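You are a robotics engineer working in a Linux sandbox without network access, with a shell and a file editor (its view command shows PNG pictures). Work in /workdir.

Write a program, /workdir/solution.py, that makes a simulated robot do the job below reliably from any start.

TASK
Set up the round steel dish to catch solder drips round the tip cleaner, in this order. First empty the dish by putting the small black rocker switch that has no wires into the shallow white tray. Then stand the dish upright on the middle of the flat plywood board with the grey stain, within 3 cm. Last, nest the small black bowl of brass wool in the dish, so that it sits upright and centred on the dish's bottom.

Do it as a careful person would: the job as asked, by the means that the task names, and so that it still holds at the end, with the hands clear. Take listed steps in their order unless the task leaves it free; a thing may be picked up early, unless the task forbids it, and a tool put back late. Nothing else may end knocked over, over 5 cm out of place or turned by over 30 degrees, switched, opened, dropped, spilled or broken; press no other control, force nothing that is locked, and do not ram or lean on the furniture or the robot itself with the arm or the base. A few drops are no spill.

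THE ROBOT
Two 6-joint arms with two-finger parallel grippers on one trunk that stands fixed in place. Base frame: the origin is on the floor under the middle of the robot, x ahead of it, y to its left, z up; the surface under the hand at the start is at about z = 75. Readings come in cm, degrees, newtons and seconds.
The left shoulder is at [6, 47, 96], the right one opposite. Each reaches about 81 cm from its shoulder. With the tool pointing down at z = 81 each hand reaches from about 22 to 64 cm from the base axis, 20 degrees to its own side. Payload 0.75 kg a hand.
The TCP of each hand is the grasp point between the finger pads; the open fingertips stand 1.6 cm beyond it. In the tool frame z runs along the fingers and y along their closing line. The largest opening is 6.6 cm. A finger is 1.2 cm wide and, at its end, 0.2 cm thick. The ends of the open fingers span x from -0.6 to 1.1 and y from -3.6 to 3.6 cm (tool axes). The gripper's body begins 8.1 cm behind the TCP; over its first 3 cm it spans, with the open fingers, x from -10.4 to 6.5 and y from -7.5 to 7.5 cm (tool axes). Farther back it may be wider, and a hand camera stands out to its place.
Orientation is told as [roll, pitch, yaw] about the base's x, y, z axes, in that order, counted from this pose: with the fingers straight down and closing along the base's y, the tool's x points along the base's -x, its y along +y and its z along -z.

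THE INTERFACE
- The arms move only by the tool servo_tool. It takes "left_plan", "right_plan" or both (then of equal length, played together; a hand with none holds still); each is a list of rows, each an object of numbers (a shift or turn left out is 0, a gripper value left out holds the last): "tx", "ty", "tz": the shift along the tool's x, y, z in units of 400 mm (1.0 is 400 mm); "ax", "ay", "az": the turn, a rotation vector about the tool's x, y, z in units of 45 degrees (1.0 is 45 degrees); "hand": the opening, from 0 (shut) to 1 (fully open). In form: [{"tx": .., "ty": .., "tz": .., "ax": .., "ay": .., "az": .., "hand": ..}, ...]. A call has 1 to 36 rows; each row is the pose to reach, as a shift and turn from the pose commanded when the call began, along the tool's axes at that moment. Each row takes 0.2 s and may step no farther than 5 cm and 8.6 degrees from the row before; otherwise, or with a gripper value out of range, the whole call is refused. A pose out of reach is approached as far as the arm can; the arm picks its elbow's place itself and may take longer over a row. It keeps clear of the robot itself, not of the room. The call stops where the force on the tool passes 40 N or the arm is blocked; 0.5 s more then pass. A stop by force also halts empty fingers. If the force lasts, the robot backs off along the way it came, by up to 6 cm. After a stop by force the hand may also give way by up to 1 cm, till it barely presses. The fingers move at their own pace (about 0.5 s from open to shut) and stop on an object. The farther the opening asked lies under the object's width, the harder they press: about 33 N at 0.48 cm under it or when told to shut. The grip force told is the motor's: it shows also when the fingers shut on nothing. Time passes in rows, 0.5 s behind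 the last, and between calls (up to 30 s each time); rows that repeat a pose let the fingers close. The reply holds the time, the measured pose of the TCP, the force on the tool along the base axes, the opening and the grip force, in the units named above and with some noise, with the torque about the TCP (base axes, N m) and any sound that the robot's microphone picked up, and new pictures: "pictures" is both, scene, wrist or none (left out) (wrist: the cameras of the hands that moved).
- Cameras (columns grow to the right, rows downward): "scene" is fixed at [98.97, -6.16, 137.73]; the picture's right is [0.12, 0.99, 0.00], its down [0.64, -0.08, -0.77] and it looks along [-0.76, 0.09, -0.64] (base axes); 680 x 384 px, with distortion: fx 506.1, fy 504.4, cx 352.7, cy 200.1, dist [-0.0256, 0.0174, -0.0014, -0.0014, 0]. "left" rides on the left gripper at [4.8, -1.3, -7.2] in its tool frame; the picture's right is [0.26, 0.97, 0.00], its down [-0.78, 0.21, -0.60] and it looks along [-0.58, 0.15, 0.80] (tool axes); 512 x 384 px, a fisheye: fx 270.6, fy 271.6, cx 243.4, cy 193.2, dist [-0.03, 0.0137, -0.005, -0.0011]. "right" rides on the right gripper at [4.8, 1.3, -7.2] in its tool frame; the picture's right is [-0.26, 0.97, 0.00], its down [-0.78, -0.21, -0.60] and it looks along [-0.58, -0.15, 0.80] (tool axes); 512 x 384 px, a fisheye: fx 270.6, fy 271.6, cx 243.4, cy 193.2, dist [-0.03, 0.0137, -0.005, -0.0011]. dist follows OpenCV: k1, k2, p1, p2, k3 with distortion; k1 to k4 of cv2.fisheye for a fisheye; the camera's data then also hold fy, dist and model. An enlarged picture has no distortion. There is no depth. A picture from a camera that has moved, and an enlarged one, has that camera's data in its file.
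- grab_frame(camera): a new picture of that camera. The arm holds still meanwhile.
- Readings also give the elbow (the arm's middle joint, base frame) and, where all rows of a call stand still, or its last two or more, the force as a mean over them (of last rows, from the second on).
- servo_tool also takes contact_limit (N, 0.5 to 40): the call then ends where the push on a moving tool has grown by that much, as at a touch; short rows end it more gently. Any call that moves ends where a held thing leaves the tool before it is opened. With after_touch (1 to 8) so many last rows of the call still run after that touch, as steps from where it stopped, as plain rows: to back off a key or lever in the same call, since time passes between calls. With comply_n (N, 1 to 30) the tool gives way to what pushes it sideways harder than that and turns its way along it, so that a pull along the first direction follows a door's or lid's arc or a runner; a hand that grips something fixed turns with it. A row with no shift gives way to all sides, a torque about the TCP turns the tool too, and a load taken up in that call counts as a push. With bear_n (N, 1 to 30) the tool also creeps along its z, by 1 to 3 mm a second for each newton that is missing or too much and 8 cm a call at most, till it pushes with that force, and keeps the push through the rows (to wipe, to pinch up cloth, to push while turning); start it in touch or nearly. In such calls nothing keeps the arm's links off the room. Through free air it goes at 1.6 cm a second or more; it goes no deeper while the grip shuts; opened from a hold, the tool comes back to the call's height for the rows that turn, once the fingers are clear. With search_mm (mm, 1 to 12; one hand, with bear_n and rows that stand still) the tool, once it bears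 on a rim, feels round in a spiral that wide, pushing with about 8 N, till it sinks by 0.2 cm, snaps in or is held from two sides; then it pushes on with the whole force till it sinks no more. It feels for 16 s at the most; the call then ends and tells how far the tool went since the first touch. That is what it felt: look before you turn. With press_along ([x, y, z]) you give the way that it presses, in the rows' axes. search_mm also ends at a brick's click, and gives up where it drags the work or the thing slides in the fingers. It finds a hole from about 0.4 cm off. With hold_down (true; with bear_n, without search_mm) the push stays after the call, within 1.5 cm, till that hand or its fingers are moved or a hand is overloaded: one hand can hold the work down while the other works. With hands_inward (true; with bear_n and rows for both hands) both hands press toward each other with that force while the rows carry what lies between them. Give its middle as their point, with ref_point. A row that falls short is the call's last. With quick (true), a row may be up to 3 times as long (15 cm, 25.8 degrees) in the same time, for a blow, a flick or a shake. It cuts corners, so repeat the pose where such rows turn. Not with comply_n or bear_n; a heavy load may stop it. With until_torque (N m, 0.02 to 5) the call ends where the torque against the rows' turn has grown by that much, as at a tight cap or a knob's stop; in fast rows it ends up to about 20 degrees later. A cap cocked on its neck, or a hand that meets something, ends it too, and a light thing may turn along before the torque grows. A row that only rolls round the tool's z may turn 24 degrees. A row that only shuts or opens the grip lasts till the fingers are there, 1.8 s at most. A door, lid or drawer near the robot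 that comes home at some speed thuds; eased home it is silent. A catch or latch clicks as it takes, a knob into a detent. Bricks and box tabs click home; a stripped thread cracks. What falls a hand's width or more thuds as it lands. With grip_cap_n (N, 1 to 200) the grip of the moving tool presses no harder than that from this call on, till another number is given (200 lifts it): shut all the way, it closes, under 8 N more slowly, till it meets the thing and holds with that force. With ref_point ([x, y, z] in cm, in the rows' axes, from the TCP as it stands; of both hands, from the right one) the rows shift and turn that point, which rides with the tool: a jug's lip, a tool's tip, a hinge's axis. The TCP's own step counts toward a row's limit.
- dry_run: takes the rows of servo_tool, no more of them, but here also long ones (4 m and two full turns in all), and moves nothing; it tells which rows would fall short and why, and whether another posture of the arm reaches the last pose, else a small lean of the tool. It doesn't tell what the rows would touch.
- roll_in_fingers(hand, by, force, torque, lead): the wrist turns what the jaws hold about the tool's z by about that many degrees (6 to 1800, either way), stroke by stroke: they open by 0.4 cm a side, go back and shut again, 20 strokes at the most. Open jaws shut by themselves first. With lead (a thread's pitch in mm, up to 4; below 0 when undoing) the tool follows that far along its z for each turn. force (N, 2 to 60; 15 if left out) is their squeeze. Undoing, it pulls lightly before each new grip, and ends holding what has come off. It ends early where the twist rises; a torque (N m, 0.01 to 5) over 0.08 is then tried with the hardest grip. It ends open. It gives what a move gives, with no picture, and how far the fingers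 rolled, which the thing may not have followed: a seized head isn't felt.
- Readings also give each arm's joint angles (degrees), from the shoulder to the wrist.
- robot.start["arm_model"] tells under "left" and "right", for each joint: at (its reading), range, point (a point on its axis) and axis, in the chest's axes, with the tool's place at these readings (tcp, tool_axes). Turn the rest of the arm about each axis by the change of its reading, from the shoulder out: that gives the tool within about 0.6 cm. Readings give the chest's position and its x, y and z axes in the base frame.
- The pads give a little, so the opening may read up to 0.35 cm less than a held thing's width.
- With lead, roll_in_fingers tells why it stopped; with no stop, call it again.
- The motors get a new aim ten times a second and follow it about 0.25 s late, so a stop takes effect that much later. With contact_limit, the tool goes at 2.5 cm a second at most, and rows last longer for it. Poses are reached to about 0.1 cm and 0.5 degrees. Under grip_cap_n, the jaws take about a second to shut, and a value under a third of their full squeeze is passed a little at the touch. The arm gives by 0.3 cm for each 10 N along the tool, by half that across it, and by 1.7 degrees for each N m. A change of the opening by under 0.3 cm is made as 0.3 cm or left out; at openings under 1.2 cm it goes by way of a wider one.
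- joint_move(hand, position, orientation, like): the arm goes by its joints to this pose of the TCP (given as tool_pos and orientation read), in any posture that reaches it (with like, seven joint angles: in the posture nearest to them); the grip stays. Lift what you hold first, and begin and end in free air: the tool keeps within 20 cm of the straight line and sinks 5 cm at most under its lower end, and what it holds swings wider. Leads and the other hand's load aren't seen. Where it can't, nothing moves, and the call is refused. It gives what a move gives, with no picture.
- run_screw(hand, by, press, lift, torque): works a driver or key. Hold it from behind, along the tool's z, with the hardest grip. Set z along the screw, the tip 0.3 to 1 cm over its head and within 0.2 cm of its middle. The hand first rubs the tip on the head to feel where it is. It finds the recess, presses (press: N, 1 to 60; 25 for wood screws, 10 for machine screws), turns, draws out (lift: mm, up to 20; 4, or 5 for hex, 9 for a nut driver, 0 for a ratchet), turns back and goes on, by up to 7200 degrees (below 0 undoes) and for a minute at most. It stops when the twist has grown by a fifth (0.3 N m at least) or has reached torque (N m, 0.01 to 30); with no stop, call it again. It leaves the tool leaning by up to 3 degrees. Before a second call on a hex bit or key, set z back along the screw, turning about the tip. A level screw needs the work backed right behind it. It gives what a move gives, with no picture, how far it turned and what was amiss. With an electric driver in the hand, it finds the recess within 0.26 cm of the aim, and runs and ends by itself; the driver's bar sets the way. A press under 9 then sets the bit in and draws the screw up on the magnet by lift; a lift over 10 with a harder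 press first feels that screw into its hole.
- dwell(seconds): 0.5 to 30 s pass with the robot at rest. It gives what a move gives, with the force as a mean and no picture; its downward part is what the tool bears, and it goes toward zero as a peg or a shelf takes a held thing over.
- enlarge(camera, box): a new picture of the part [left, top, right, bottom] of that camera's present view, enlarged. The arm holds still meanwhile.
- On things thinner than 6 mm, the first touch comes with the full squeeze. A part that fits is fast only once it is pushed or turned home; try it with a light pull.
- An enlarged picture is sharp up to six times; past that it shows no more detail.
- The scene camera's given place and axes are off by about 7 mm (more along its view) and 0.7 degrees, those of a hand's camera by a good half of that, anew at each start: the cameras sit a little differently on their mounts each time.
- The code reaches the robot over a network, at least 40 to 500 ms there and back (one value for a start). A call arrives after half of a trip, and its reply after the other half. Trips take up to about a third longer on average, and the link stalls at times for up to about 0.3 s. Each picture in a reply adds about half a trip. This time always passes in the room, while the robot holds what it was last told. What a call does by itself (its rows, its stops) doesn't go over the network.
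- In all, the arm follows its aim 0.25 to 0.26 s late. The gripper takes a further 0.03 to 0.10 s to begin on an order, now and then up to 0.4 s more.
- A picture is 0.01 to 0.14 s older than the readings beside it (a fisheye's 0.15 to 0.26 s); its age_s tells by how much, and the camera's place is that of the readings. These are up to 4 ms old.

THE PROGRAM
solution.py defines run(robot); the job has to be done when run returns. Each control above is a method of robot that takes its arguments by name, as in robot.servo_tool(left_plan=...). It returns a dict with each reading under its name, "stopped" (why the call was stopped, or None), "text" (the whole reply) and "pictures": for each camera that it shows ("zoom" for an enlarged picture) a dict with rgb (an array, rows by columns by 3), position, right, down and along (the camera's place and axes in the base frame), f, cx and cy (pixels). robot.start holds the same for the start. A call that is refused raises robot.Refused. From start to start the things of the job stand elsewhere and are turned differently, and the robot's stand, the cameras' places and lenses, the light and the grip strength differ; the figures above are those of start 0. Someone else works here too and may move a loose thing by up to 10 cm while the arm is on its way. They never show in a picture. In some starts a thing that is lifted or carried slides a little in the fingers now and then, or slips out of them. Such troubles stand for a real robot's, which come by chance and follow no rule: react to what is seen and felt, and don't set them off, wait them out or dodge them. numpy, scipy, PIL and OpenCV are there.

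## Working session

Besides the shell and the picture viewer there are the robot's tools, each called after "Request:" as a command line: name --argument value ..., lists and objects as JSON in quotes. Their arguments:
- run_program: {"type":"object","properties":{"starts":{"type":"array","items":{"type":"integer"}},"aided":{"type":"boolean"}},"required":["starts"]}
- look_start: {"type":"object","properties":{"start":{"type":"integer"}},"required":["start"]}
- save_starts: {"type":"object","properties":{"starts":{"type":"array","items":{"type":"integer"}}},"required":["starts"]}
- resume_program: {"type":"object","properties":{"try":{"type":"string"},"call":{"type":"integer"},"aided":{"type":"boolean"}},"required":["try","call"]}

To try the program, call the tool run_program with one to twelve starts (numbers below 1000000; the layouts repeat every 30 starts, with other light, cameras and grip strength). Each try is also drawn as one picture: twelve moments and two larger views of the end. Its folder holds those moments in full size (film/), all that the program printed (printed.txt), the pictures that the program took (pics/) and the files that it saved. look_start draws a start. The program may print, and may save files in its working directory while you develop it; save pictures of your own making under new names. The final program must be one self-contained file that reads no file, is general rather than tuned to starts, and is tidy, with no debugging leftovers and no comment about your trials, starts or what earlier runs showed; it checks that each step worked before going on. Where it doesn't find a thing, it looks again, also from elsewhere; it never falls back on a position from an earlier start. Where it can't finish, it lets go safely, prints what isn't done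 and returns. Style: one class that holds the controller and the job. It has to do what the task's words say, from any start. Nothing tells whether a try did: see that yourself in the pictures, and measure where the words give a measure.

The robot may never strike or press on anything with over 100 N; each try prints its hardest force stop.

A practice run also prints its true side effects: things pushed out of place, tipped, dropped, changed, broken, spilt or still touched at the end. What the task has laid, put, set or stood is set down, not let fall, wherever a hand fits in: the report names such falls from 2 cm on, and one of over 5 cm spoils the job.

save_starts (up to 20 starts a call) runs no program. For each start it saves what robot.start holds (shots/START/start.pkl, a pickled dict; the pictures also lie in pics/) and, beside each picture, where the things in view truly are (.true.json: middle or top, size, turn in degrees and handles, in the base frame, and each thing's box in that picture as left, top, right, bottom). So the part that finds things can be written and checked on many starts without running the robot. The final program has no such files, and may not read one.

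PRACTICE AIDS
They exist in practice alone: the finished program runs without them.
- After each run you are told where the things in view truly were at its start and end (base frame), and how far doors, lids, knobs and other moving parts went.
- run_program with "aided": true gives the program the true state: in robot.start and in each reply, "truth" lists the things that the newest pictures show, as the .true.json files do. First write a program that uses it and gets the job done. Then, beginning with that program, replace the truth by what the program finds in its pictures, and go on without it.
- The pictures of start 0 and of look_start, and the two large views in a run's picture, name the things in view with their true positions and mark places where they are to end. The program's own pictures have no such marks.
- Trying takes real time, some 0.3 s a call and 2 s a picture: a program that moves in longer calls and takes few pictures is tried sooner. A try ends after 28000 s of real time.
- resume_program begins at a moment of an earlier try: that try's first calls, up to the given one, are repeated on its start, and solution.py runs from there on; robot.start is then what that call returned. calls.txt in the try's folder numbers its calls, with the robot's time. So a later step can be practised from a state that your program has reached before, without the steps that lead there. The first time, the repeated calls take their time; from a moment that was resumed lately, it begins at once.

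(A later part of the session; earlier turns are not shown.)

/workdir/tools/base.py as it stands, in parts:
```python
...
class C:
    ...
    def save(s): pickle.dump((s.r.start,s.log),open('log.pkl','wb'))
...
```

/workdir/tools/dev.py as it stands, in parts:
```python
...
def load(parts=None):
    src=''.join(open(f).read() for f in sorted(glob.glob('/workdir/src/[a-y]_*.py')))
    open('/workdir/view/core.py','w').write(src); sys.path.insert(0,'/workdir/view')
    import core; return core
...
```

```bash
cd /workdir; cat solution.py | sed -n 800,1200p
```

```text
            gaps.append(np.maximum(aside, above).min())
        return min(gaps)

    def rise(self, name, points):
        """How far these points have to rise to pass clear over the table and the other things."""
        rise = TABLE + 2.4 - points[:, 2].min()
        for other in self.in_way(name):
            aside, above = self.outside(other, points)
            rise = np.max(1.1 - above[aside < 1.2], initial=rise)
        return rise

    def free_place(self, name, near):
        """The standing pose closest to near on a clear stretch of the table."""
        points = np.stack(np.meshgrid(np.arange(36, 56), np.arange(-20, 21), TABLE), axis=-1).reshape(-1, 3)
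        room = np.min([self.outside(other, points)[0] for other in self.in_way(name)], axis=0)
        cost = np.linalg.norm(points - near, axis=1) + 20 * np.maximum(THINGS[name].size[0] + 3 - room, 0)
        return self.standing(name, points[cost.argmin()])

    def search(self, view, name, centre, reach, doubt, leeway=2.0):
        """The best fit of a thing within reach of centre in one view, or None.

        A poor or partly hidden fit counts only within leeway of the thing's last place.
        """
        score, pose = self.detect(view, name, self.standing(name, centre)[:3, 3], reach)
        if score < 0.4:
            return None
        sight = view.pose[:3, 3] - apply(pose, THINGS[name].top * UP)
        pose[:3, 3] += sight * (self.standing(name, pose[:3, 3])[2, 3] - pose[2, 3]) / sight[2]
        found = self.fit_thing(view, name, pose, doubt)
        if found.support < 0.9 and name == "switch":
            lying = [pose @ frame(UP, yaw * UP) @ frame(turn=(0, 82, 0)) @ frame(-1.3 * UP)
                     for yaw in range(0, 360, 45)]
            fits = [self.fit_thing(view, name, guess, (1, 1, 0.3, 5, 5, 25)) for guess in lying]
            found = max([found] + fits, key=lambda fit: fit.support - 0.05 * (fit is not found))
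        elif found.support < 0.7 and name == "dish":
            tilted = self.fit_thing(view, name, pose, (2, 2, 1, 15, 15, 10), (1.2, 0.6, 0.3, 0.15))
            if 6 < tilt(tilted.pose) < 28 and tilted.support > found.support + 0.15:
                found = tilted
        if name in self.place and np.linalg.norm((found.pose - self.place[name])[:2, 3]) < leeway:
            return found if found.support > 0.62 and found.seen > 0.42 else None
        if name == "board" and reach >= WIDE and not self.stained(view, found.pose):
            return None
        return found if found.support > THINGS[name].proof and found.seen > 0.58 else None

    def note(self, name, pose, exact=True):
        """Keep a thing's place if it is exact or new; a thing that has moved undoes its steps."""
        last = self.place.get(name, frame())
        if tilt(pose) < 5:
            pose = nudged(pose, np.r_[0, 0, 0, np.degrees(np.cross(pose[:3, 2], UP))])
        middle, tipped = 0.6 * THINGS[name].top * UP, abs(tilt(pose) - tilt(last)) > 8
        moved = np.linalg.norm(apply(pose - last, middle)) > 1.2 or (tipped and name != "switch")
        if moved:
            self.done -= {step for step, target in STEPS.items() if name in (step, target)}
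        if moved or exact:
            self.place[name] = pose

    def see(self, view, name, reach=12.0, centre=None):
        """Note a thing's place from one view: True if found, False if gone, None if hidden."""
        view = self.masked(view, [apply(self.tool(hand) @ np.linalg.inv(grasp), self.body(held))
                                  for hand, (held, grasp) in self.held.items()])
        last = self.place.get(name, frame(BENCH))
        close = np.linalg.norm(view.pose[:3, 3] - last[:3, 3]) < 30
        height = 0.5 if close and name in ("dish", "bowl") else 0.02
        lean = 4 if tilt(last) > 1 else 0.05
        there = self.fit_thing(view, name, last, (0.5, 0.5, height, lean, lean, 4))
        found = there if there.support > 0.62 and there.seen > 0.28 else None
        for area in ((last[:3, 3], 4.0), (last[:3, 3] if centre is None else centre, reach)):
            found = found or self.search(view, name, *area, (2, 2, height, 0.05, 0.05, 10))
        if not found:
            return False if there.seen > 0.28 and there.support < 0.4 else None
        self.note(name, found.pose, close)
        return True

    def see_fallen(self, views, centre, reach):
        """Note the bowl's pose, at any tilt, that these views bear out together. False if none."""
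        best = (0.2, None)
        for view in views:
            upright = [self.search(view, "bowl", *area, (2, 2, 0.3, 0.05, 0.05, 10))
                       for area in ((centre, reach), (self.place["dish"][:3, 3], 3.0))]
            guesses = self.detect_fallen(view, centre, reach)[:8]
            for guess in guesses + [found.pose for found in upright if found]:
                for pose in (guess, guess @ FLIP):
                    if not any(self.right_way_round(other, pose) for other in views):
                        continue
                    pose = self.fit_thing(view, "bowl", pose, (1, 1, 0.6, 8, 8, 8), (0.4, 0.2, 0.15)).pose
                    fits = [self.fit_thing(each, "bowl", pose, (0.4, 0.4, 0.4, 1, 1, 1)) for each in views]
                    score = sum((fit.support - 0.55) * fit.seen for fit in fits)
                    best = max(best, (score, pose), key=lambda option: option[0])
        if best[1] is not None:
            self.note("bowl", best[1])
        return best[1] is not None

    def survey(self, name, centre, reach):
        """Look for a thing round centre from the nearer hand, then from the other. True if found."""
        views = []
        for hand in sorted(HANDS, key=lambda hand: -SIDE[hand] * centre[1]):
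            views.append(self.look_at(hand, centre))
            if name != "bowl" and self.see(views[-1], name, reach, centre):
                return True
        self.park(hand)
        return name == "bowl" and self.see_fallen(views + [self.zoom(centre, reach + 3)], centre, reach)

    def find(self, name, thorough=False):
        """Look for a thing near its last place, then from elsewhere and all over the bench."""
        last = self.place.get(name, frame(BENCH))[:3, 3]
        if not thorough and self.see(self.zoom(last, 13 + THINGS[name].size[0]), name):
            return
        areas = [(last, 12.0)] + [(quarter, WIDE) for quarter in QUARTERS]
        if any(self.survey(name, *area) for area in areas):
            return
        if not self.see(self.zoom(BENCH, 36), name, 32.0, BENCH):
            raise RuntimeError(f"I can't find the {name}")

    @staticmethod
    def agreeing(fits):
        """Of these fits of one thing, the group that bears each other out best."""
        groups = [[other for other in fits
                   if np.linalg.norm(difference(other.pose, fit.pose) * [1, 1, 0, 0, 0, 0.3]) < 6]
                  for fit in fits]
        return max(groups, default=[],
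                   key=lambda group: sum((fit.support - 0.5) * fit.seen for fit in group))

    def get_bearings(self):
        """Find the things, and calibrate the cameras and the arms on them."""
        sightings, unsearched = {name: [] for name in THINGS if name != "switch"}, cycle(QUARTERS)

        def record(view, doubt):
            for name, fits in sightings.items():
                found = fits and self.search(view, name, self.place[name][:3, 3], 6, doubt, leeway=6)
                if not found and len(self.agreeing(fits)) < 2:
                    found = self.search(view, name, BENCH, 32, doubt)
                if found:
                    fits.append(found)
                    pose = self.agreeing(fits)[0].pose
                    yaw = np.degrees(np.arctan2(pose[1, 0], pose[0, 0]))
                    self.place[name] = self.standing(name, pose[:3, 3]) @ frame(turn=yaw * UP)

        for hand in HANDS:
            self.grip(hand, OPEN)
            self.park(hand)
        record(self.zoom(BENCH, 36), (2, 2, 0.3, 1, 1, 10))
        for hand in HANDS:
            for name, short, roll in STATIONS[hand]:
                point = self.place[name][:3, 3] if name in self.place else next(unsearched)
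                view = self.look_at(hand, point, short, roll)
                self.fit_mount(view)
                record(view, (2, 2, 2, 4, 4, 10))
        if not self.place:
            raise RuntimeError("I can't see the things on the bench")
        self.calibrate({name: [fit.trace for fit in self.agreeing(sightings[name])] for name in self.place})
        self.park("right")
        for name in sightings:
            if name not in self.place:
                self.find(name)
        self.place["switch"] = self.standing("switch", self.place["dish"][:3, 3])

    # ------------------------------------------------------ picking, placing

    def grasps(self, name):
        """Ways to hold a thing, each as its cost and the tool's pose in the thing's frame.

        The dish is held by its wall, all else across its width, and a fallen bowl also by its ends.
        """
        def pinches(wall, leans, cost=0.0):
            return [(cost + (lean / 20) ** 2, wall @ pointing((0, 0, 0), side, lean) @ frame(-PADS))
                    for lean in leans for side in (90, -90)]

        leans, tipped, grasps = range(0, 49, 4), tilt(self.stance(name)), []
        if name == "dish":
            return pinches(frame([5.2, 0, 2.9], (0, 11, 0)), leans)
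        for lean in leans:
            for tips, cost in [(0.6, 0.0)] if name == "switch" else [(0.9, 0.0), (1.2, 0.4), (1.5, 1.2)]:
                height = tips + np.cos(np.radians(lean)) + 0.6 * np.sin(np.radians(lean))
                grasps.append(((lean / 22) ** 2 + cost, pointing(height * UP, 0, lean) @ frame(-PADS)))
        if tipped > 100:
            grasps = [(cost + 4, FLIP @ grasp) for cost, grasp in grasps]
        if tipped > 30:
            grasps += pinches(frame([2.0, 0, 1.4], (0, 90, 0)), [0], 2.0)
        return grasps

    def stance(self, name):
        """The frame that a thing is grasped in: the switch is taken from above even if it lies."""
        return self.standing(name, self.middle(name)) if name == "switch" else self.place[name]

    def best_pose(self, hand, name, stance, grasp, across=UP):
        """The least cost and the tool's pose for this grasp, turned round the thing's axis."""
        points, best = np.vstack(self.hand_parts(GRIPS[name].opening)), (np.inf, None)
        poses = [stance @ frame(turn=yaw * UP) @ grasp for yaw in range(0, 360, 12)]
        costs = [max(self.strain(hand, pose), self.strain(hand, pose @ frame(-APPROACH[0] * UP)) / 2)
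                 + 30 * (pose[:2, 1] @ across[:2]) ** 2 for pose in poses]
        for index in np.argsort(costs):
            if costs[index] < best[0]:
                room = self.gap(name, apply(poses[index], points))
                cost = costs[index] + 20 * max(0.5 - room, 0) ** 2
                best = min(best, (cost, poses[index]), key=lambda option: option[0])
        return best

    def setting(self, hand, name, place, grasp):
        """The least cost and the tool's pose to let go of a thing at place."""
        angles, axis, options = LET_GO[turns(grasp)], unit(np.cross(UP, grasp[:3, 2])), []
        for angle in angles:
            tipped = self.resting(name, frame(turn=angle * axis))
            cost, pose = self.best_pose(hand, name, place, tipped @ grasp)
            options.append((cost + (angle - angles[0]) / 10, pose))
        return min(options, key=lambda option: option[0])

    def destination(self, hand, name, grasp, halfway):
        """The cost and the tool's pose for the thing's goal, or for halfway if it needs a new grasp."""
        if turns(grasp):
            return self.setting(hand, name, halfway, grasp)
        best = self.setting(hand, name, self.standing(name, self.place[STEPS[name]][:3, 3]), grasp)
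        helps = np.linalg.norm((halfway - self.place[name])[:2, 3]) > 5 or tilt(self.stance(name)) > 6
        if best[0] > DETOUR and helps:
            cost, pose = self.setting(hand, name, halfway, grasp)
            best = min(best, (cost + DETOUR, pose), key=lambda option: option[0])
        return best

    def plan(self, name):
        """The hand and the grasp that suit both the thing's place and its goal best."""
        stance, halfway, options = self.stance(name), self.free_place(name, BETWEEN), []
        across = self.place[name][:3, 2] if name == "switch" else UP
        for hand in HANDS:
            for cost, grasp in self.grasps(name):
                taking, pose = self.best_pose(hand, name, stance, grasp, across)
                if taking < HOPELESS:
                    cost += taking + self.destination(hand, name, grasp, halfway)[0]
                    options.append((cost, hand, np.linalg.inv(stance) @ pose))
        cost, hand, grasp = min(options, key=lambda option: option[0], default=(np.inf, None, None))
        if cost > 2 * HOPELESS:
            raise RuntimeError(f"neither hand can take the {name} to the {STEPS[name]}")
        return hand, grasp

    def check(self, hand, name):
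        """Look at a thing from the hand, and note if it is where it belongs. Answers as see does."""
        view, target = self.look(hand), STEPS[name]
        for other in self.bearers(name, self.middle(name), 2.0):
            self.see(view, other, 4.0)
        seen = self.see(view, name)
        if name == "switch":
            placed = self.outside(target, self.middle(name))[0] < -0.9
        else:
            off = np.linalg.norm((self.place[name] - self.place[target])[:2, 3])
            placed = off < CENTRED[name] and tilt(self.place[name]) < 6
        if seen and placed and name not in self.dropped:
            self.done.add(name)
        return seen

    def pick(self, name):
        """Close in on a thing, looking at each stage, and grip it. Returns the hand if it holds."""
        hand, grasp = self.plan(name)
        self.park(OTHER[hand])
        self.withdraw(hand)
        for back in APPROACH:
            stance = self.stance(name)
            goal = stance @ grasp @ frame(-back * UP)
            arrived = self.move(hand, goal, 2.5 if back > 5 else 0.5)
            arrived = arrived and (back > 5 or self.trim(hand, goal, 0.3 if back else 0.2))
            seen = self.check(hand, name)
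            shift = np.linalg.norm(difference(self.stance(name), stance)[:5] * [1, 1, 1, 0.1, 0.1])
            lost = not seen if back and not turns(grasp) else seen is False
            if not arrived or lost or name in self.done or shift > (2.0 if back > 3 else 0.5):
                self.withdraw(hand)
                return None
            if back > 5:
                self.grip(hand, GRIPS[name].opening)
        self.held[hand] = name, np.linalg.inv(self.stance(name)) @ self.tool(hand)
        self.dropped.discard(name)
        self.grip(hand, 0, GRIPS[name].force)
        return hand if self.holds(hand) else None

    def holds(self, hand):
        """Whether the fingers still hold their thing; if not, they let go and draw back."""
        name, grasp = self.held[hand]
        low, high = GRIPS[name].held
        if low < self.opening(hand) < high and "left the tool" not in str(self.reading["stopped"]):
            return True
        lost = (self.tool(hand) @ np.linalg.inv(grasp))[:3, 3]
        self.place[name] = self.standing(name, lost)
        if lost[2] > self.place[name][2, 3] + 3.5:
            self.dropped.add(name)
        self.release(hand)
        return False

    def measure_hold(self, hand, view):
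        """Find how the held dish or bowl now sits; it can slide on the pads and turn between them."""
        name, grasp = self.held[hand]
        if name == "switch" or turns(grasp):
            return
        tool, doubt = self.tool(hand), (0.6, 0.2, 0.6, 5 if name == "dish" else 2, 10, 3)
        pads, pose = tool @ frame(PADS), tool @ np.linalg.inv(grasp)
        best = self.fit_thing(view, name, pose, doubt, pivot=pads)
        for turn, slide in product((0, 14, -14), (0, 0.9, 1.8)):
            if best.support < 0.85:
                guess = pads @ frame(slide * UP, (0, turn, 0)) @ np.linalg.inv(pads) @ pose
                found = self.fit_thing(view, name, guess, doubt, (1.0, 0.5, 0.3, 0.15), pads)
                best = found if found.support > best.support + 0.1 else best
        if best.support > 0.55:
            self.held[hand] = name, np.linalg.inv(best.pose) @ tool

    def carry(self, hand, goal):
        """Take the held thing to above goal, low but clear of all. False if it is lost."""
        name, grasp = self.held[hand]
        load = apply(np.linalg.inv(grasp), self.body(name))
        points = np.vstack(self.hand_parts(self.opening(hand)) + [load])
        poses = np.array(self.line(hand, goal, 1.2))
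        needed = np.array([pose[2, 3] + self.rise(name, apply(pose, points)) for pose in poses])
        apart = np.linalg.norm(poses[:, None, :2, 3] - poses[:, :2, 3], axis=2)
        poses[:, 2, 3] = (needed - np.maximum(apart - 1.5, 0)).max(axis=1)
        if poses[0, 2, 3] > self.tool(hand)[2, 3] + 0.4:
            self.move(hand, poses[0], 0.6)
        if self.holds(hand) and len(poses) > 2:
            self.follow(hand, poses)
        return hand in self.held and self.holds(hand)

    def touch_down(self, hand, goal):
        """Lower the held thing in short steps till it bears. False if it is lost or stays too high."""
        self.move(hand, frame(0.7 * UP) @ goal, 0.5)
        heights = [np.inf, np.inf]
        while self.holds(hand):
            heights.append(self.tool(hand)[2, 3] - goal[2, 3])
            if not -0.05 < heights[-1] < 2.0 or heights[-3] - heights[-1] < 0.12:
                return heights[-1] < 1.2
            self.follow(hand, [frame(max(heights[-1] - 0.4, -0.2) * UP) @ goal] * 2)
        return False

    def release(self, hand):
        """Let go, and open the fingers wide only when they are clear."""
        name, _ = self.held.pop(hand)
        self.grip(hand, min(GRIPS[name].opening + 0.8, OPEN))
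        self.withdraw(hand)
        self.grip(hand, OPEN)

    def put(self, hand, aside=False):
        """Set the held thing down at its goal, or on a free place if that can't be done."""
        name, grasp = self.held[hand]
        start, target, goal = self.place[name][:3, 3], STEPS[name], self.tool(hand)
        for attempt in range(10):
            if not self.carry(hand, goal):
                return
            view = self.look(hand)
            self.measure_hold(hand, view)
            grasp, earlier = self.held[hand][1], list(STEPS)[:list(STEPS).index(name)]
            if not aside and not (attempt and self.see(view, target, 4.0)):
                centre = self.place[target][:3, 3]
                aside = self.see(self.zoom(centre, 13 + THINGS[target].size[0]), target) is False
            aside = aside or attempt > 6 or not self.done.issuperset(earlier)
            if aside:
                goal = self.setting(hand, name, self.free_place(name, start), grasp)[1]
            else:
                goal = self.destination(hand, name, grasp, self.free_place(name, BETWEEN))[1]
            tool = self.tool(hand)
            if np.linalg.norm(difference(goal, tool) * [1, 1, 0, 0.2, 0.2, 0.05]) > 1.5 and attempt < 9:
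                continue
            self.trim(hand, frame((tool - goal)[2, 3] * UP) @ goal, 0.6)
            if self.holds(hand) and self.touch_down(hand, goal):
                break
            if hand not in self.held:
                return
        self.place[name] = self.standing(name, (self.tool(hand) @ np.linalg.inv(grasp))[:3, 3])
        self.release(hand)
        self.check(hand, name)

    # -------------------------------------------------------------- the job

    def work(self):
        """Take the first step that isn't done, till a last look round finds all of them done."""
        self.get_bearings()
        name = None
        for _ in range(20):
            last, name = name, next((name for name in STEPS if name not in self.done), None)
            if name is None:
                for hand in HANDS:
                    self.park(hand)
                for name in THINGS:
                    self.find(name)
                if self.done == set(STEPS):
                    return
            else:
                self.find(STEPS[name])
                self.find(name, thorough=name == last)
                hand = self.pick(name)
                if hand:
                    self.put(hand)
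        raise RuntimeError("too many tries")

    def run(self):
        """Do the job as far as it can be done, clear the hands away and report."""
        try:
            self.work()
        except (RuntimeError, ValueError, self.robot.Refused) as trouble:
            print("Stopped:", trouble)
            for hand in list(self.held):
                self.put(hand, aside=True)
        for hand in HANDS:
            self.park(hand)
        for name, target in STEPS.items():
            print(f"{name} to {target}:", "done" if name in self.done else "NOT done")


def run(robot):
    DripCatcher(robot).run()
```

```bash
cd /workdir; ls runs/039_start25/pics/*.png | xargs -n1 basename | tr '\n' ' '; echo; awk '{printf "%s:%s:%s ", $1,$2,substr($4,1,1)}' runs/039_start25/calls.txt; echo; cat runs/039_start25/pics/000_left.json; ls tools
```

```text
000_left.png 000_right.png 000_scene.png 006_zoom.png 009_left.png 011_left.png 014_left.png 016_left.png 019_left.png 023_right.png 026_right.png 029_right.png 031_right.png 034_right.png 037_zoom.png 038_zoom.png 041_left.png 049_left.png 052_left.png 054_left.png 058_left.png 059_zoom.png 063_left.png 067_left.png 071_left.png 076_left.png 080_left.png 085_left.png 089_left.png 094_left.png 105_left.png 106_zoom.png 109_left.png 111_left.png 117_left.png 121_left.png 123_left.png 127_left.png 128_zoom.png 130_left.png 144_left.png 145_zoom.png 146_zoom.png 150_right.png 156_right.png 161_right.png 166_right.png 170_right.png 171_zoom.png 174_right.png 175_zoom.png 185_right.png 186_zoom.png 187_zoom.png 189_right.png 194_right.png 196_right.png 201_right.png 205_right.png 206_zoom.png 209_right.png 220_right.png 222_zoom.png 223_zoom.png 224_zoom.png 225_zoom.png 226_zoom.png 
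1:1.0:s 2:4.8:s 3:5.9:s 4:8.8:s 5:9.0:e 6:13.2:s 7:13.4:g 8:17.0:s 9:17.1:g 10:21.1:s 11:21.2:g 12:24.3:s 13:24.5:g 14:27.8:s 15:28.0:g 16:33.9:s 17:36.6:s 18:36.8:g 19:40.8:s 20:41.0:g 21:46.5:s 22:46.7:g 23:49.7:s 24:50.0:g 25:53.5:s 26:53.7:g 27:60.9:s 28:61.1:e 29:61.5:e 30:67.9:s 31:68.1:g 32:69.5:s 33:74.0:s 34:75.2:s 35:76.2:s 36:77.4:s 37:78.5:s 38:78.7:g 39:81.0:s 40:81.2:g 41:83.8:s 42:84.0:g 43:86.5:s 44:90.0:s 45:90.2:g 46:90.5:e 47:98.7:s 48:102.0:s 49:102.2:g 50:110.4:s 51:111.9:s 52:112.1:g 53:120.2:s 54:121.3:s 55:121.5:g 56:123.0:s 57:131.0:s 58:132.5:s 59:132.7:g 60:140.9:s 61:142.0:s 62:142.2:g 63:143.6:s 64:151.7:s 65:153.2:s 66:153.5:g 67:161.5:s 68:162.6:s 69:162.8:g 70:164.2:s 71:172.2:s 72:175.7:s 73:175.9:g 74:177.1:s 75:178.2:s 76:180.1:s 77:181.2:s 78:182.3:s 79:183.4:s 80:184.7:s 81:189.4:s 82:190.7:s 83:190.9:g 84:191.2:e 85:193.5:s 86:193.7:g 87:195.8:s 88:196.0:g 89:197.4:s 90:201.7:s 91:202.8:s 92:203.9:s 93:204.1:g 94:206.3:s 95:207.4:s 96:208.5:s 97:208.7:g 98:211.1:s 99:211.3:g 100:213.3:s 101:215.7:s 102:215.8:g 103:216.2:e 104:220.6:s 105:220.9:g 106:222.1:s 107:223.2:s 108:224.3:s 109:225.4:s 110:226.5:s 111:228.8:s 112:229.9:s 113:231.0:s 114:232.6:s 115:234.0:s 116:238.1:s 117:239.3:s 118:239.5:g 119:239.9:e 120:240.2:e 121:244.8:s 122:250.1:s 123:250.3:g 124:251.7:s 125:255.8:s 126:256.9:s 127:258.0:s 128:258.2:g 129:260.7:s 130:261.8:s 131:262.9:s 132:264.0:s 133:264.2:g 134:266.8:s 135:267.9:s 136:269.0:s 137:270.1:s 138:270.3:g 139:271.7:s 140:273.6:s 141:273.8:g 142:274.2:e 143:276.1:s 144:281.9:s 145:282.1:g 146:282.5:e 147:283.9:s 148:285.1:s 149:286.3:s 150:287.5:s 151:288.6:s 152:289.9:s 153:293.4:s 154:294.8:s 155:294.9:g 156:295.2:e 157:295.6:e 158:301.1:s 159:301.2:g 160:302.5:s 161:307.0:s 162:308.1:s 163:308.3:g 164:310.8:s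 165:310.9:g 166:313.6:s 167:314.7:s 168:315.8:s 169:316.9:s 170:317.1:g 171:318.7:s 172:321.0:s 173:321.2:g 174:321.5:e 175:323.0:s 176:328.3:s 177:328.5:g 178:332.1:s 179:333.2:s 180:334.3:s 181:335.4:s 182:336.6:s 183:337.7:s 184:339.0:s 185:342.3:s 186:343.4:s 187:343.6:g 188:347.9:s 189:348.1:e 190:348.4:e 191:348.7:e 192:349.2:e 193:349.5:e 
{"position": [29.44, 8.08, 108.23], "right": [-0.2538, 0.9672, 0.0147], "down": [0.7823, 0.1962, 0.5911], "along": [0.5689, 0.1614, -0.8064], "f": 270.6, "cx": 243.4, "cy": 193.2, "fy": 271.6, "dist": [-0.03, 0.0137, -0.005, -0.0011], "model": "fisheye", "age_s": 0.238}a4.py
a5.py
a6.py
base.py
brief.sh
cfg.sh
dev.py
e1.py
e2.py
e3.py
e4.py
e5_tail.py
e6_tail.py
ed.py
final.sh
fing.py
fingfit.py
ident.py
mk.sh
odd.sh
pnp.py
sheet.py
t1.py
t2.py
t3.py
t4.py
t5.py
t6.py
t7.py
t8.py
t9.py
tab.py
tab2.py
v1.py
v2.py
v3.py
v4.py
w1.py
w10.py
w11.py
w12.py
w13.py
w14.py
w15.py
w16.py
w17.py
w18.py
w19.py
w2.py
w20.py
w21.py
w22.py
w23.py
w24.py
w25.py
w26.py
w27.py
w28.py
w29.py
w3.py
w30.py
w4.py
w5.py
w6.py
w7.py
w8.py
w9.py
```

```bash
cd /workdir; cat > tools/sh2.py <<'E'
import sys, json, numpy as np
from PIL import Image, ImageDraw
d=sys.argv[1]; names=sys.argv[3:]; W,H=400,300; n=4
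S=Image.new('RGB',(W*n,H*((len(names)+n-1)//n)))
for i,k in enumerate(names):
    im=Image.open(f'{d}/pics/{k}.png').convert('RGB'); im.thumbnail((W,H))
    j=json.load(open(f'{d}/pics/{k}.json'))
    ImageDraw.Draw(im).text((4,4),k+' '+str(j['position']),fill=(255,255,0))
    S.paste(im,((i%n)*W,(i//n)*H))
    print(k,j['position'],j['right'])
S.save(sys.argv[2])
E
python3 tools/sh2.py runs/039_start25 /tmp/s25.png 058_left 063_left 067_left 071_left 076_left 080_left 085_left 089_left 094_left 105_left 106_zoom 109_left 123_left 127_left 130_left 144_left
python3 tools/sh2.py runs/039_start28 /tmp/s28.png 037_zoom 055_left 056_zoom 061_left 075_left 076_zoom 140_right 141_zoom 146_zoom 148_right 152_left 154_zoom
```

```text
058_left [47.3, 4.85, 86.95] [0.6065, 0.7877, -0.1083]
063_left [42.42, 19.88, 84.33] [0.7352, -0.6738, -0.0751]
067_left [43.06, 10.52, 83.77] [-0.4354, -0.8957, -0.09]
071_left [41.94, 19.89, 83.6] [0.7243, -0.6832, -0.0929]
076_left [42.78, 10.52, 83.7] [-0.4425, -0.8912, -0.0999]
080_left [42.18, 19.84, 83.68] [0.725, -0.6819, -0.0971]
085_left [43.06, 10.47, 83.81] [-0.4408, -0.8918, -0.1015]
089_left [42.11, 19.95, 83.61] [0.7286, -0.679, -0.0904]
094_left [40.28, 12.31, 83.63] [0.5973, 0.7952, -0.104]
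105_left [37.18, 15.74, 89.88] [0.5987, 0.7942, -0.1041]
106_zoom [85.35, -39.03, 137.33] [0.58, 0.8146, 0.0]
109_left [38.26, 14.04, 98.59] [0.5459, 0.8374, -0.0259]
123_left [41.97, 10.69, 84.03] [0.5916, 0.8058, -0.0272]
127_left [41.94, 10.6, 86.39] [0.586, 0.81, -0.023]
130_left [32.43, 17.74, 86.92] [0.5892, 0.8074, -0.0311]
144_left [31.54, 18.19, 92.35] [0.5909, 0.8064, -0.025]
037_zoom [94.9, -6.73, 148.3] [0.1179, 0.993, 0.0]
055_left [51.17, 8.78, 86.4] [0.3754, 0.9114, -0.1688]
056_zoom [94.9, -6.73, 148.3] [0.1179, 0.993, 0.0]
061_left [47.05, 22.61, 84.75] [0.8908, -0.449, -0.0701]
075_left [48.89, 26.13, 88.65] [0.8797, -0.4599, -0.121]
076_zoom [94.9, -6.73, 148.3] [0.1179, 0.993, 0.0]
140_right [51.44, -17.79, 86.17] [-0.3689, 0.9282, 0.0493]
141_zoom [94.9, -6.73, 148.3] [0.1179, 0.993, 0.0]
146_zoom [94.9, -6.73, 148.3] [0.1179, 0.993, 0.0]
148_right [41.68, -16.0, 98.44] [-0.4194, 0.9078, 0.0069]
152_left [37.55, 3.99, 97.57] [0.6227, 0.7701, -0.1387]
154_zoom [94.9, -6.73, 148.3] [0.1179, 0.993, 0.0]
```

View /tmp/s25.png

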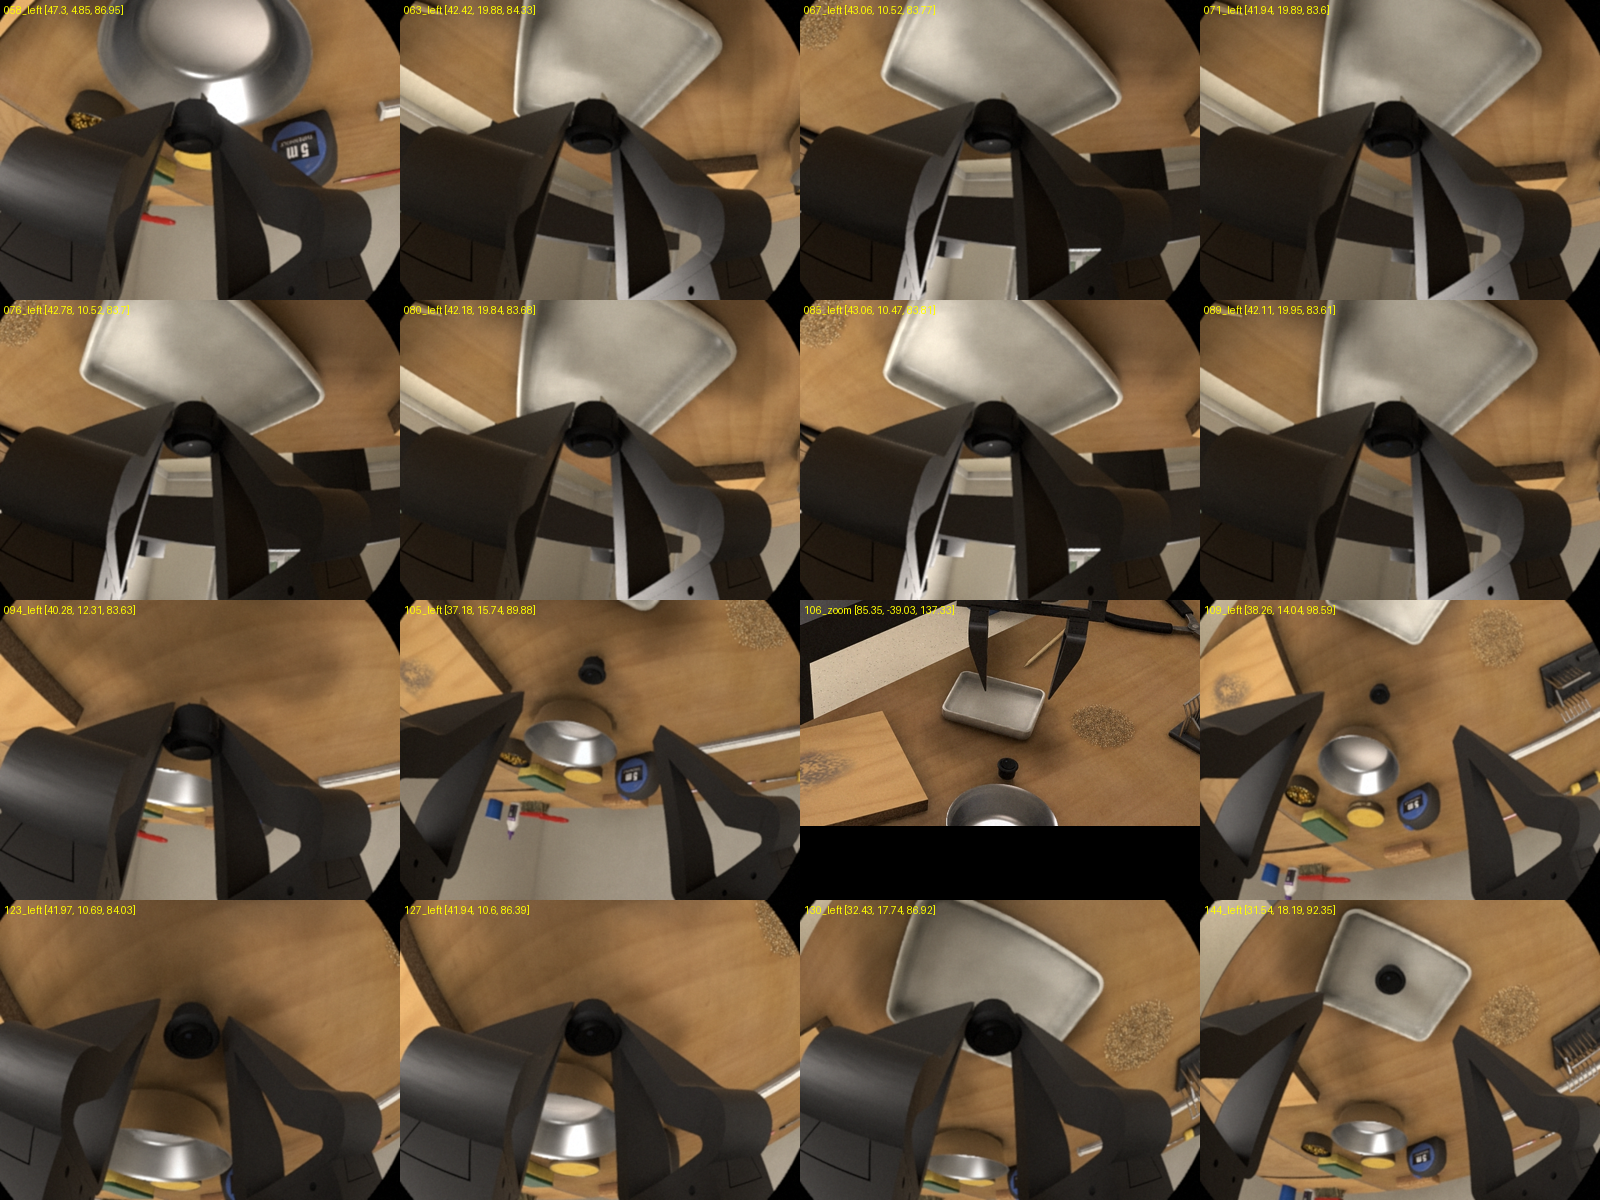

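View /tmp/s28.png

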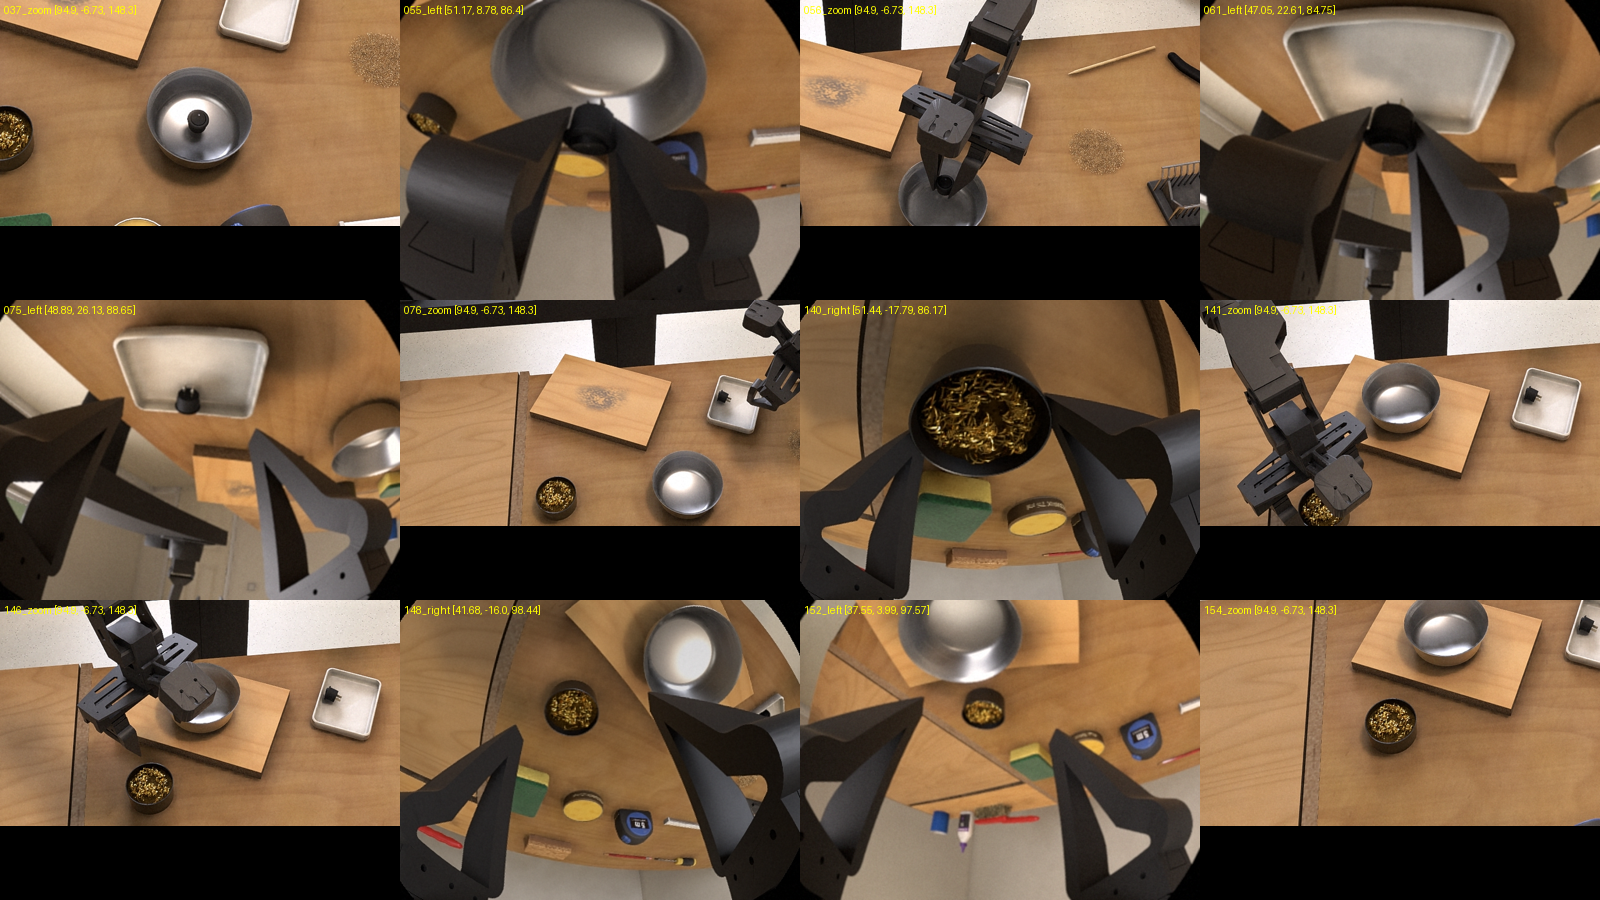

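```bash
cd /workdir; cat tools/mk.sh tools/final.sh; cat src/z_dev.py; cat tools/dev.py | head -80; cat tools/odd.sh tools/brief.sh; cat tools/ed.py; mkdir -p keep; cp solution.py keep/solution_run039.py; cp -r src keep/src_run039
```

```text
#!/bin/sh
cd /workdir; cat src/[a-z]_*.py > solution.py; python3 -m py_compile solution.py
#!/bin/sh
cd /workdir && { cat src/[a-y]_*.py; printf '\n\ndef run(robot):\n    DripCatcher(robot).run()\n'; } > solution.py && python3 -c "import ast;ast.parse(open('/workdir/solution.py').read())" && wc solution.py


import pickle as _pk, time as _tm, sys as _sys
np.set_printoptions(linewidth=220, suppress=True, precision=2)
_OUT=open('dev.txt','w',buffering=1)
_NAMES={'steel dish':'dish','sleeve tray':'tray','plywood offcut':'board','brass wool tip cleaner':'bowl','spare rocker switch':'switch'}
def _truth(r): return {_NAMES[t['name']]:t for t in r.get('truth',[]) or [] if 'centre' in t and t['name'] in _NAMES}
class Dev(DripCatcher):
    def __init__(s, robot):
        s.log=[]; s.truth={}; s.calls=0; me=s
        class Spy:
            start=_OLD[0] if _CFG else robot.start; Refused=robot.Refused
            def __getattr__(_, name):
                def call(**k):
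                    r=getattr(robot,name)(**k); me.calls+=1; T=_truth(r)
                    if r.get('pictures'):
                        for n,t in T.items():
                            o=me.truth.get(n)
                            if o and n not in [a for a,b in me.held.values()] and np.linalg.norm(np.subtract(o['centre'],t['centre']))>.25: print('   ## truth',n,o['centre'],'->',t['centre'],'tilt',t['tilt'],file=_OUT)
                        me.truth.update(T); f=_sys._getframe(); tag=[]
                        while f: tag.append(f.f_code.co_name); f=f.f_back
                        tag=' '.join(t for t in tag[::-1] if t in ('get_bearings','pick','put','check','find'))
                        cam=k['camera']; pic=dict(list(r['pictures'].values())[0]); pic['rgb']=cv2.imencode('.png',pic['rgb'])[1]
                        me.log.append(dict(tag=tag,call=me.calls,cam=cam,pic=pic,reading={a:b for a,b in me.reading.items() if a not in('pictures','truth','arm_model')},truth=T,error={a:b.copy() for a,b in me.error.items()},mount={a:b.copy() for a,b in me.mount.items()},place={a:b.copy() for a,b in me.place.items()},held=dict(me.held)))
                    if name=='servo_tool' and any(w in r.get('text','') for w in ('short','commanded','reach')) and not r.get('stopped'): print('   !! [%d]'%me.calls,[l[:500] for l in r['text'].split('\n') if any(w in l for w in ('short','commanded','reach'))])
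                    if r.get('stopped'): print('   !! [%d] stopped'%me.calls,r['stopped'])
                    if 'sound' in r.get('text','').lower() or 'heard' in r.get('text','').lower(): print('   !! [%d]'%me.calls,[l for l in r['text'].split('\n') if 'sound' in l.lower() or 'heard' in l.lower()])
                    return r
                return call
        super().__init__(Spy()); s.truth=_truth(robot.start)
    def zoom(s,*a):
        v=super().zoom(*a)
        if _os.path.exists('/workdir/blind'): v.free=v.free*0
        return v
    def p(s,*a): print('  [%d|%d]'%(s.calls,len(s.log)-1),*a,file=_OUT)
    def st(s,hand,goal): return ('err',difference(s.tool(hand),goal),'q',s.angles(hand).round(),'F',s.reading[hand+'_ft_force'],'w',s.opening(hand))
    def off(s,name,pose):
        t=s.truth.get(name)
        return '' if t is None else 'off %s true tilt %d'%(apply(pose,UP*t['size'][2]/2)-t['centre'],t['tilt'])
    def move(s,hand,goal,pace=2.0):
        r=super().move(hand,goal,pace); s.p('move',hand,goal[:3,3],'lean %.0f'%np.degrees(np.arccos(-goal[2,2])),*s.st(hand,goal)); return r
    def trim(s,hand,goal,depth=0.2):
        n=s.calls; r=super().trim(hand,goal,depth); s.p('trim',r,s.calls-n,*s.st(hand,goal)); return r
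    def carry(s,hand,goal):
        r=super().carry(hand,goal); s.p('carry',r,goal[:3,3],*s.st(hand,goal)); return r
    def follow(s,hand,poses):
        r=super().follow(hand,poses); s.zs=getattr(s,'zs',[])+[(s.tool(hand)[2,3],s.reading[hand+'_ft_force'][2])]; return r
    def touch_down(s,hand,goal):
        s.zs=[]; r=super().touch_down(hand,goal); s.p('touch',r,' '.join('%.2f(%.0f)'%(z-goal[2,3],f) for z,f in s.zs),*s.st(hand,goal)); return r
    def grip(s,hand,width,force=200):
        super().grip(hand,width,force); s.p('grip',hand,width,force,'->',s.opening(hand),s.reading[hand+'_grasp_force'])
    def calibrate(s,S):
        t=_tm.time(); super().calibrate(S); s.p('calib',s.error,'n',{k:len(v) for k,v in S.items()},'%.1fs'%(_tm.time()-t))
        for n,P in s.place.items(): s.p('  ',n,s.off(n,P))
    def plan(s,name):
        t=_tm.time(); hand,grasp=super().plan(name); pose=s.stance(name)@grasp
        s.p('PLAN',name,hand,'q',turns(grasp),'lean %.0f'%np.degrees(np.arccos(-pose[2,2])),'strain %.1f gap %.2f'%(s.strain(hand,pose),s.gap(name,apply(pose,np.vstack(s.hand_parts(GRIPS[name].opening))))),'%.1fs'%(_tm.time()-t)); return hand,grasp
    def fit_thing(s,views,name,*a,**k):
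        f=super().fit_thing(views,name,*a,**k); s.fits=getattr(s,'fits',[])+[f]; return f
    def fs(s): return ' '.join('%.2f/%.2f'%(f.support,f.seen) for f in s.fits)
    def see(s,view,name,*a,**k):
        s.fits=[]; r=super().see(view,name,*a,**k); f=max(s.fits,key=lambda f:f.support)
        s.p('see',view.camera,name,r,s.fs(),*((f.pose[:3,3],'tilt %.0f'%tilt(f.pose),f.pose[:2,2] if tilt(f.pose)>10 else '',s.off(name,f.pose)) if r else ())); return r
    def see_fallen(s,views,*a):
        t=_tm.time(); r=super().see_fallen(views,*a); P=s.place['bowl']; s.p('FALLEN',r,P[:3,3],'tilt %.0f'%tilt(P),P[:2,2],s.off('bowl',P),'%.1fs'%(_tm.time()-t)); return r
    def measure_hold(s,hand,view):
        s.fits=[]; name,g0=s.held[hand]; super().measure_hold(hand,view); P=s.tool(hand)@np.linalg.inv(s.held[hand][1])
        s.p('hold',name,s.fs(),'slid',difference(np.linalg.inv(s.held[hand][1]),np.linalg.inv(g0)),'tilt %.1f'%tilt(P),s.off(name,P))
    def check(s,hand,name):
        r=super().check(hand,name)
        if name in s.done: s.p('DONE',name,(s.place[name]-s.place[STEPS[name]])[:3,3])
        return r
    def get_bearings(s):
        if not _CFG: return super().get_bearings()
        e=_OLD[1][_CFG['entry']]; s.error=e['error']; s.mount=dict(e['mount']); s.place=e['place']; s.held=dict(e['held']); s.done=set(_CFG['done'])
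        s.reading={**e['reading'],'stopped':None}; s.aim={h:s.told_pose(h) for h in HANDS}
        exec(_CFG['code'],{**globals(),'s':s})
    def drop(s,off,name='bowl',target='dish',ang=0,pics=True):
        hand=list(s.held)[0]; grasp=s.held[hand][1]; goal=s.destination(hand,name,grasp,s.free_place(name,BETWEEN))[1]
        d=(s.tool(hand)-goal)[:3,3]*[1,1,0]; d=apply(frame(turn=ang*UP),d/np.linalg.norm(d)); 
        if s.carry(hand,frame(d*off)@goal): s.grip(hand,OPEN); s.holds(hand)
        if pics: s.pics(s.place[name][:3,3])
    def pics(s,c):
        for h in HANDS: s.park(h)
        s.zoom(c,15)
        for h in HANDS: s.look_at(h,c)
        print('NOW',s.truth['bowl'],s.truth['dish'])
import os as _os, json as _js
_CFG=_js.load(open('/workdir/resume.json')) if _os.path.exists('/workdir/resume.json') else None
_OLD=_pk.load(open('/workdir/runs/%s/log.pkl'%_CFG['run'],'rb')) if _CFG else None
def run(robot):
    d=Dev(robot)
    try: d.run()
    finally:
        _pk.dump((d.robot.start,d.log),open('log.pkl','wb'))
        T=d.truth
        if len(T)==5: print('TRUE dish-board %.2f bowl-dish %.2f switch-tray %.2f tilts'%tuple(np.linalg.norm(np.subtract(T[a]['centre'],T[b]['centre'])[:2]) for a,b in (('dish','board'),('bowl','dish'),('switch','tray'))),[T[a]['tilt'] for a in ('dish','bowl','switch')],'calls',d.calls,'pics',len(d.log))
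import sys,json,pickle,glob,time
import numpy as np, cv2
np.set_printoptions(linewidth=220,suppress=True,precision=2)
def load(parts=None):
    src=''.join(open(f).read() for f in sorted(glob.glob('/workdir/src/[a-y]_*.py')))
    open('/workdir/view/core.py','w').write(src); sys.path.insert(0,'/workdir/view')
    import core; return core
NAMES={'steel dish':'dish','sleeve tray':'tray','plywood offcut':'board','brass wool tip cleaner':'bowl','spare rocker switch':'switch'}
def tr(L):
    return {NAMES[t['name']]:t for t in L if 'centre' in t and t['name'] in NAMES}
def shot(i):
    s=pickle.load(open(f'/workdir/shots/{i}/start.pkl','rb')); T={}
    for c in ['scene','left','right']: T.update(tr(json.load(open(f'/workdir/shots/{i}/pics/000_{c}.true.json'))['things']))
    return s,T
class Fake:
    def __init__(s,start): s.start=start
def overlay(c,view,rgb,fits,k=2):
    im=cv2.resize(rgb,None,fx=k,fy=k,interpolation=cv2.INTER_CUBIC)
    m=cv2.resize(view.free,None,fx=k,fy=k)<.5; im[m]=(im[m]*.7+np.array([0,0,70])).astype('u1')
    for name,f in fits:
        P,_=c.outline(view,c.shape(view,name,f.pose),f.pose)
        for u in c.project(view,P@f.pose[:3,:3].T+f.pose[:3,3]):
            if np.abs(u).max()<5000: cv2.circle(im,tuple(int(round(a)) for a in (u+.5)*k-.5),1,(0,255,0),-1)
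    return im
def sheet(ims,cols,out='/workdir/view/a.png',W=1800):
    w=max(i.shape[1] for i in ims); h=max(i.shape[0] for i in ims); S=np.zeros((h*((len(ims)+cols-1)//cols),w*cols,3),'u1')
    for k,i in enumerate(ims): S[k//cols*h:k//cols*h+i.shape[0],k%cols*w:k%cols*w+i.shape[1]]=i
    if S.shape[1]>W: S=cv2.resize(S,(W,S.shape[0]*W//S.shape[1]),interpolation=cv2.INTER_AREA)
    cv2.imwrite(out,S[...,::-1])
def runlog(name):
    start,log=pickle.load(open(f'/workdir/runs/{name}/log.pkl','rb'))
    for e in log: e['pic']['rgb']=cv2.imdecode(e['pic']['rgb'],cv2.IMREAD_COLOR)
    return start,log
def replay(K,start,e,c=None):
    c=c or K.DripCatcher(Fake(start)); c.reading=e['reading']; c.error=e['error']; c.mount=dict(e['mount']); c.place=e['place']
    return c,c.make_view(e['cam'],e['pic'])
def tpos(t): return np.r_[t['centre'][:2],t['foot_top_z'][0]]
#!/bin/sh
for d in /workdir/runs/$1_*; do echo "== ${d##*/}"; grep "PLAN\|FALLEN\|truth\|!!\|trim False\|carry False\|touch False\|see .* False" $d/dev.txt | sed 's/strain.*//; s/  */ /g' | cut -c1-${2:-90} | tr '\n' ';'; echo; done
#!/bin/sh
grep "PLAN\|FALLEN\|truth\|touch\|grip .* 0 \|hold\|see .* $2\|!!\|trim False\|Stopped" /workdir/runs/$1/dev.txt | cut -c1-${3:-140}
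def sub(f,*pairs):
    f='/workdir/src/'+f; s=open(f).read()
    for a,b in zip(pairs[::2],pairs[1::2]):
        assert s.count(a)==1,(f,a,s.count(a))
        s=s.replace(a,b)
    open(f,'w').write(s)
def between(f,a,b,new):
    f='/workdir/src/'+f; s=open(f).read(); i=s.index(a); j=s.index(b,i); open(f,'w').write(s[:i]+new+s[j:])
```

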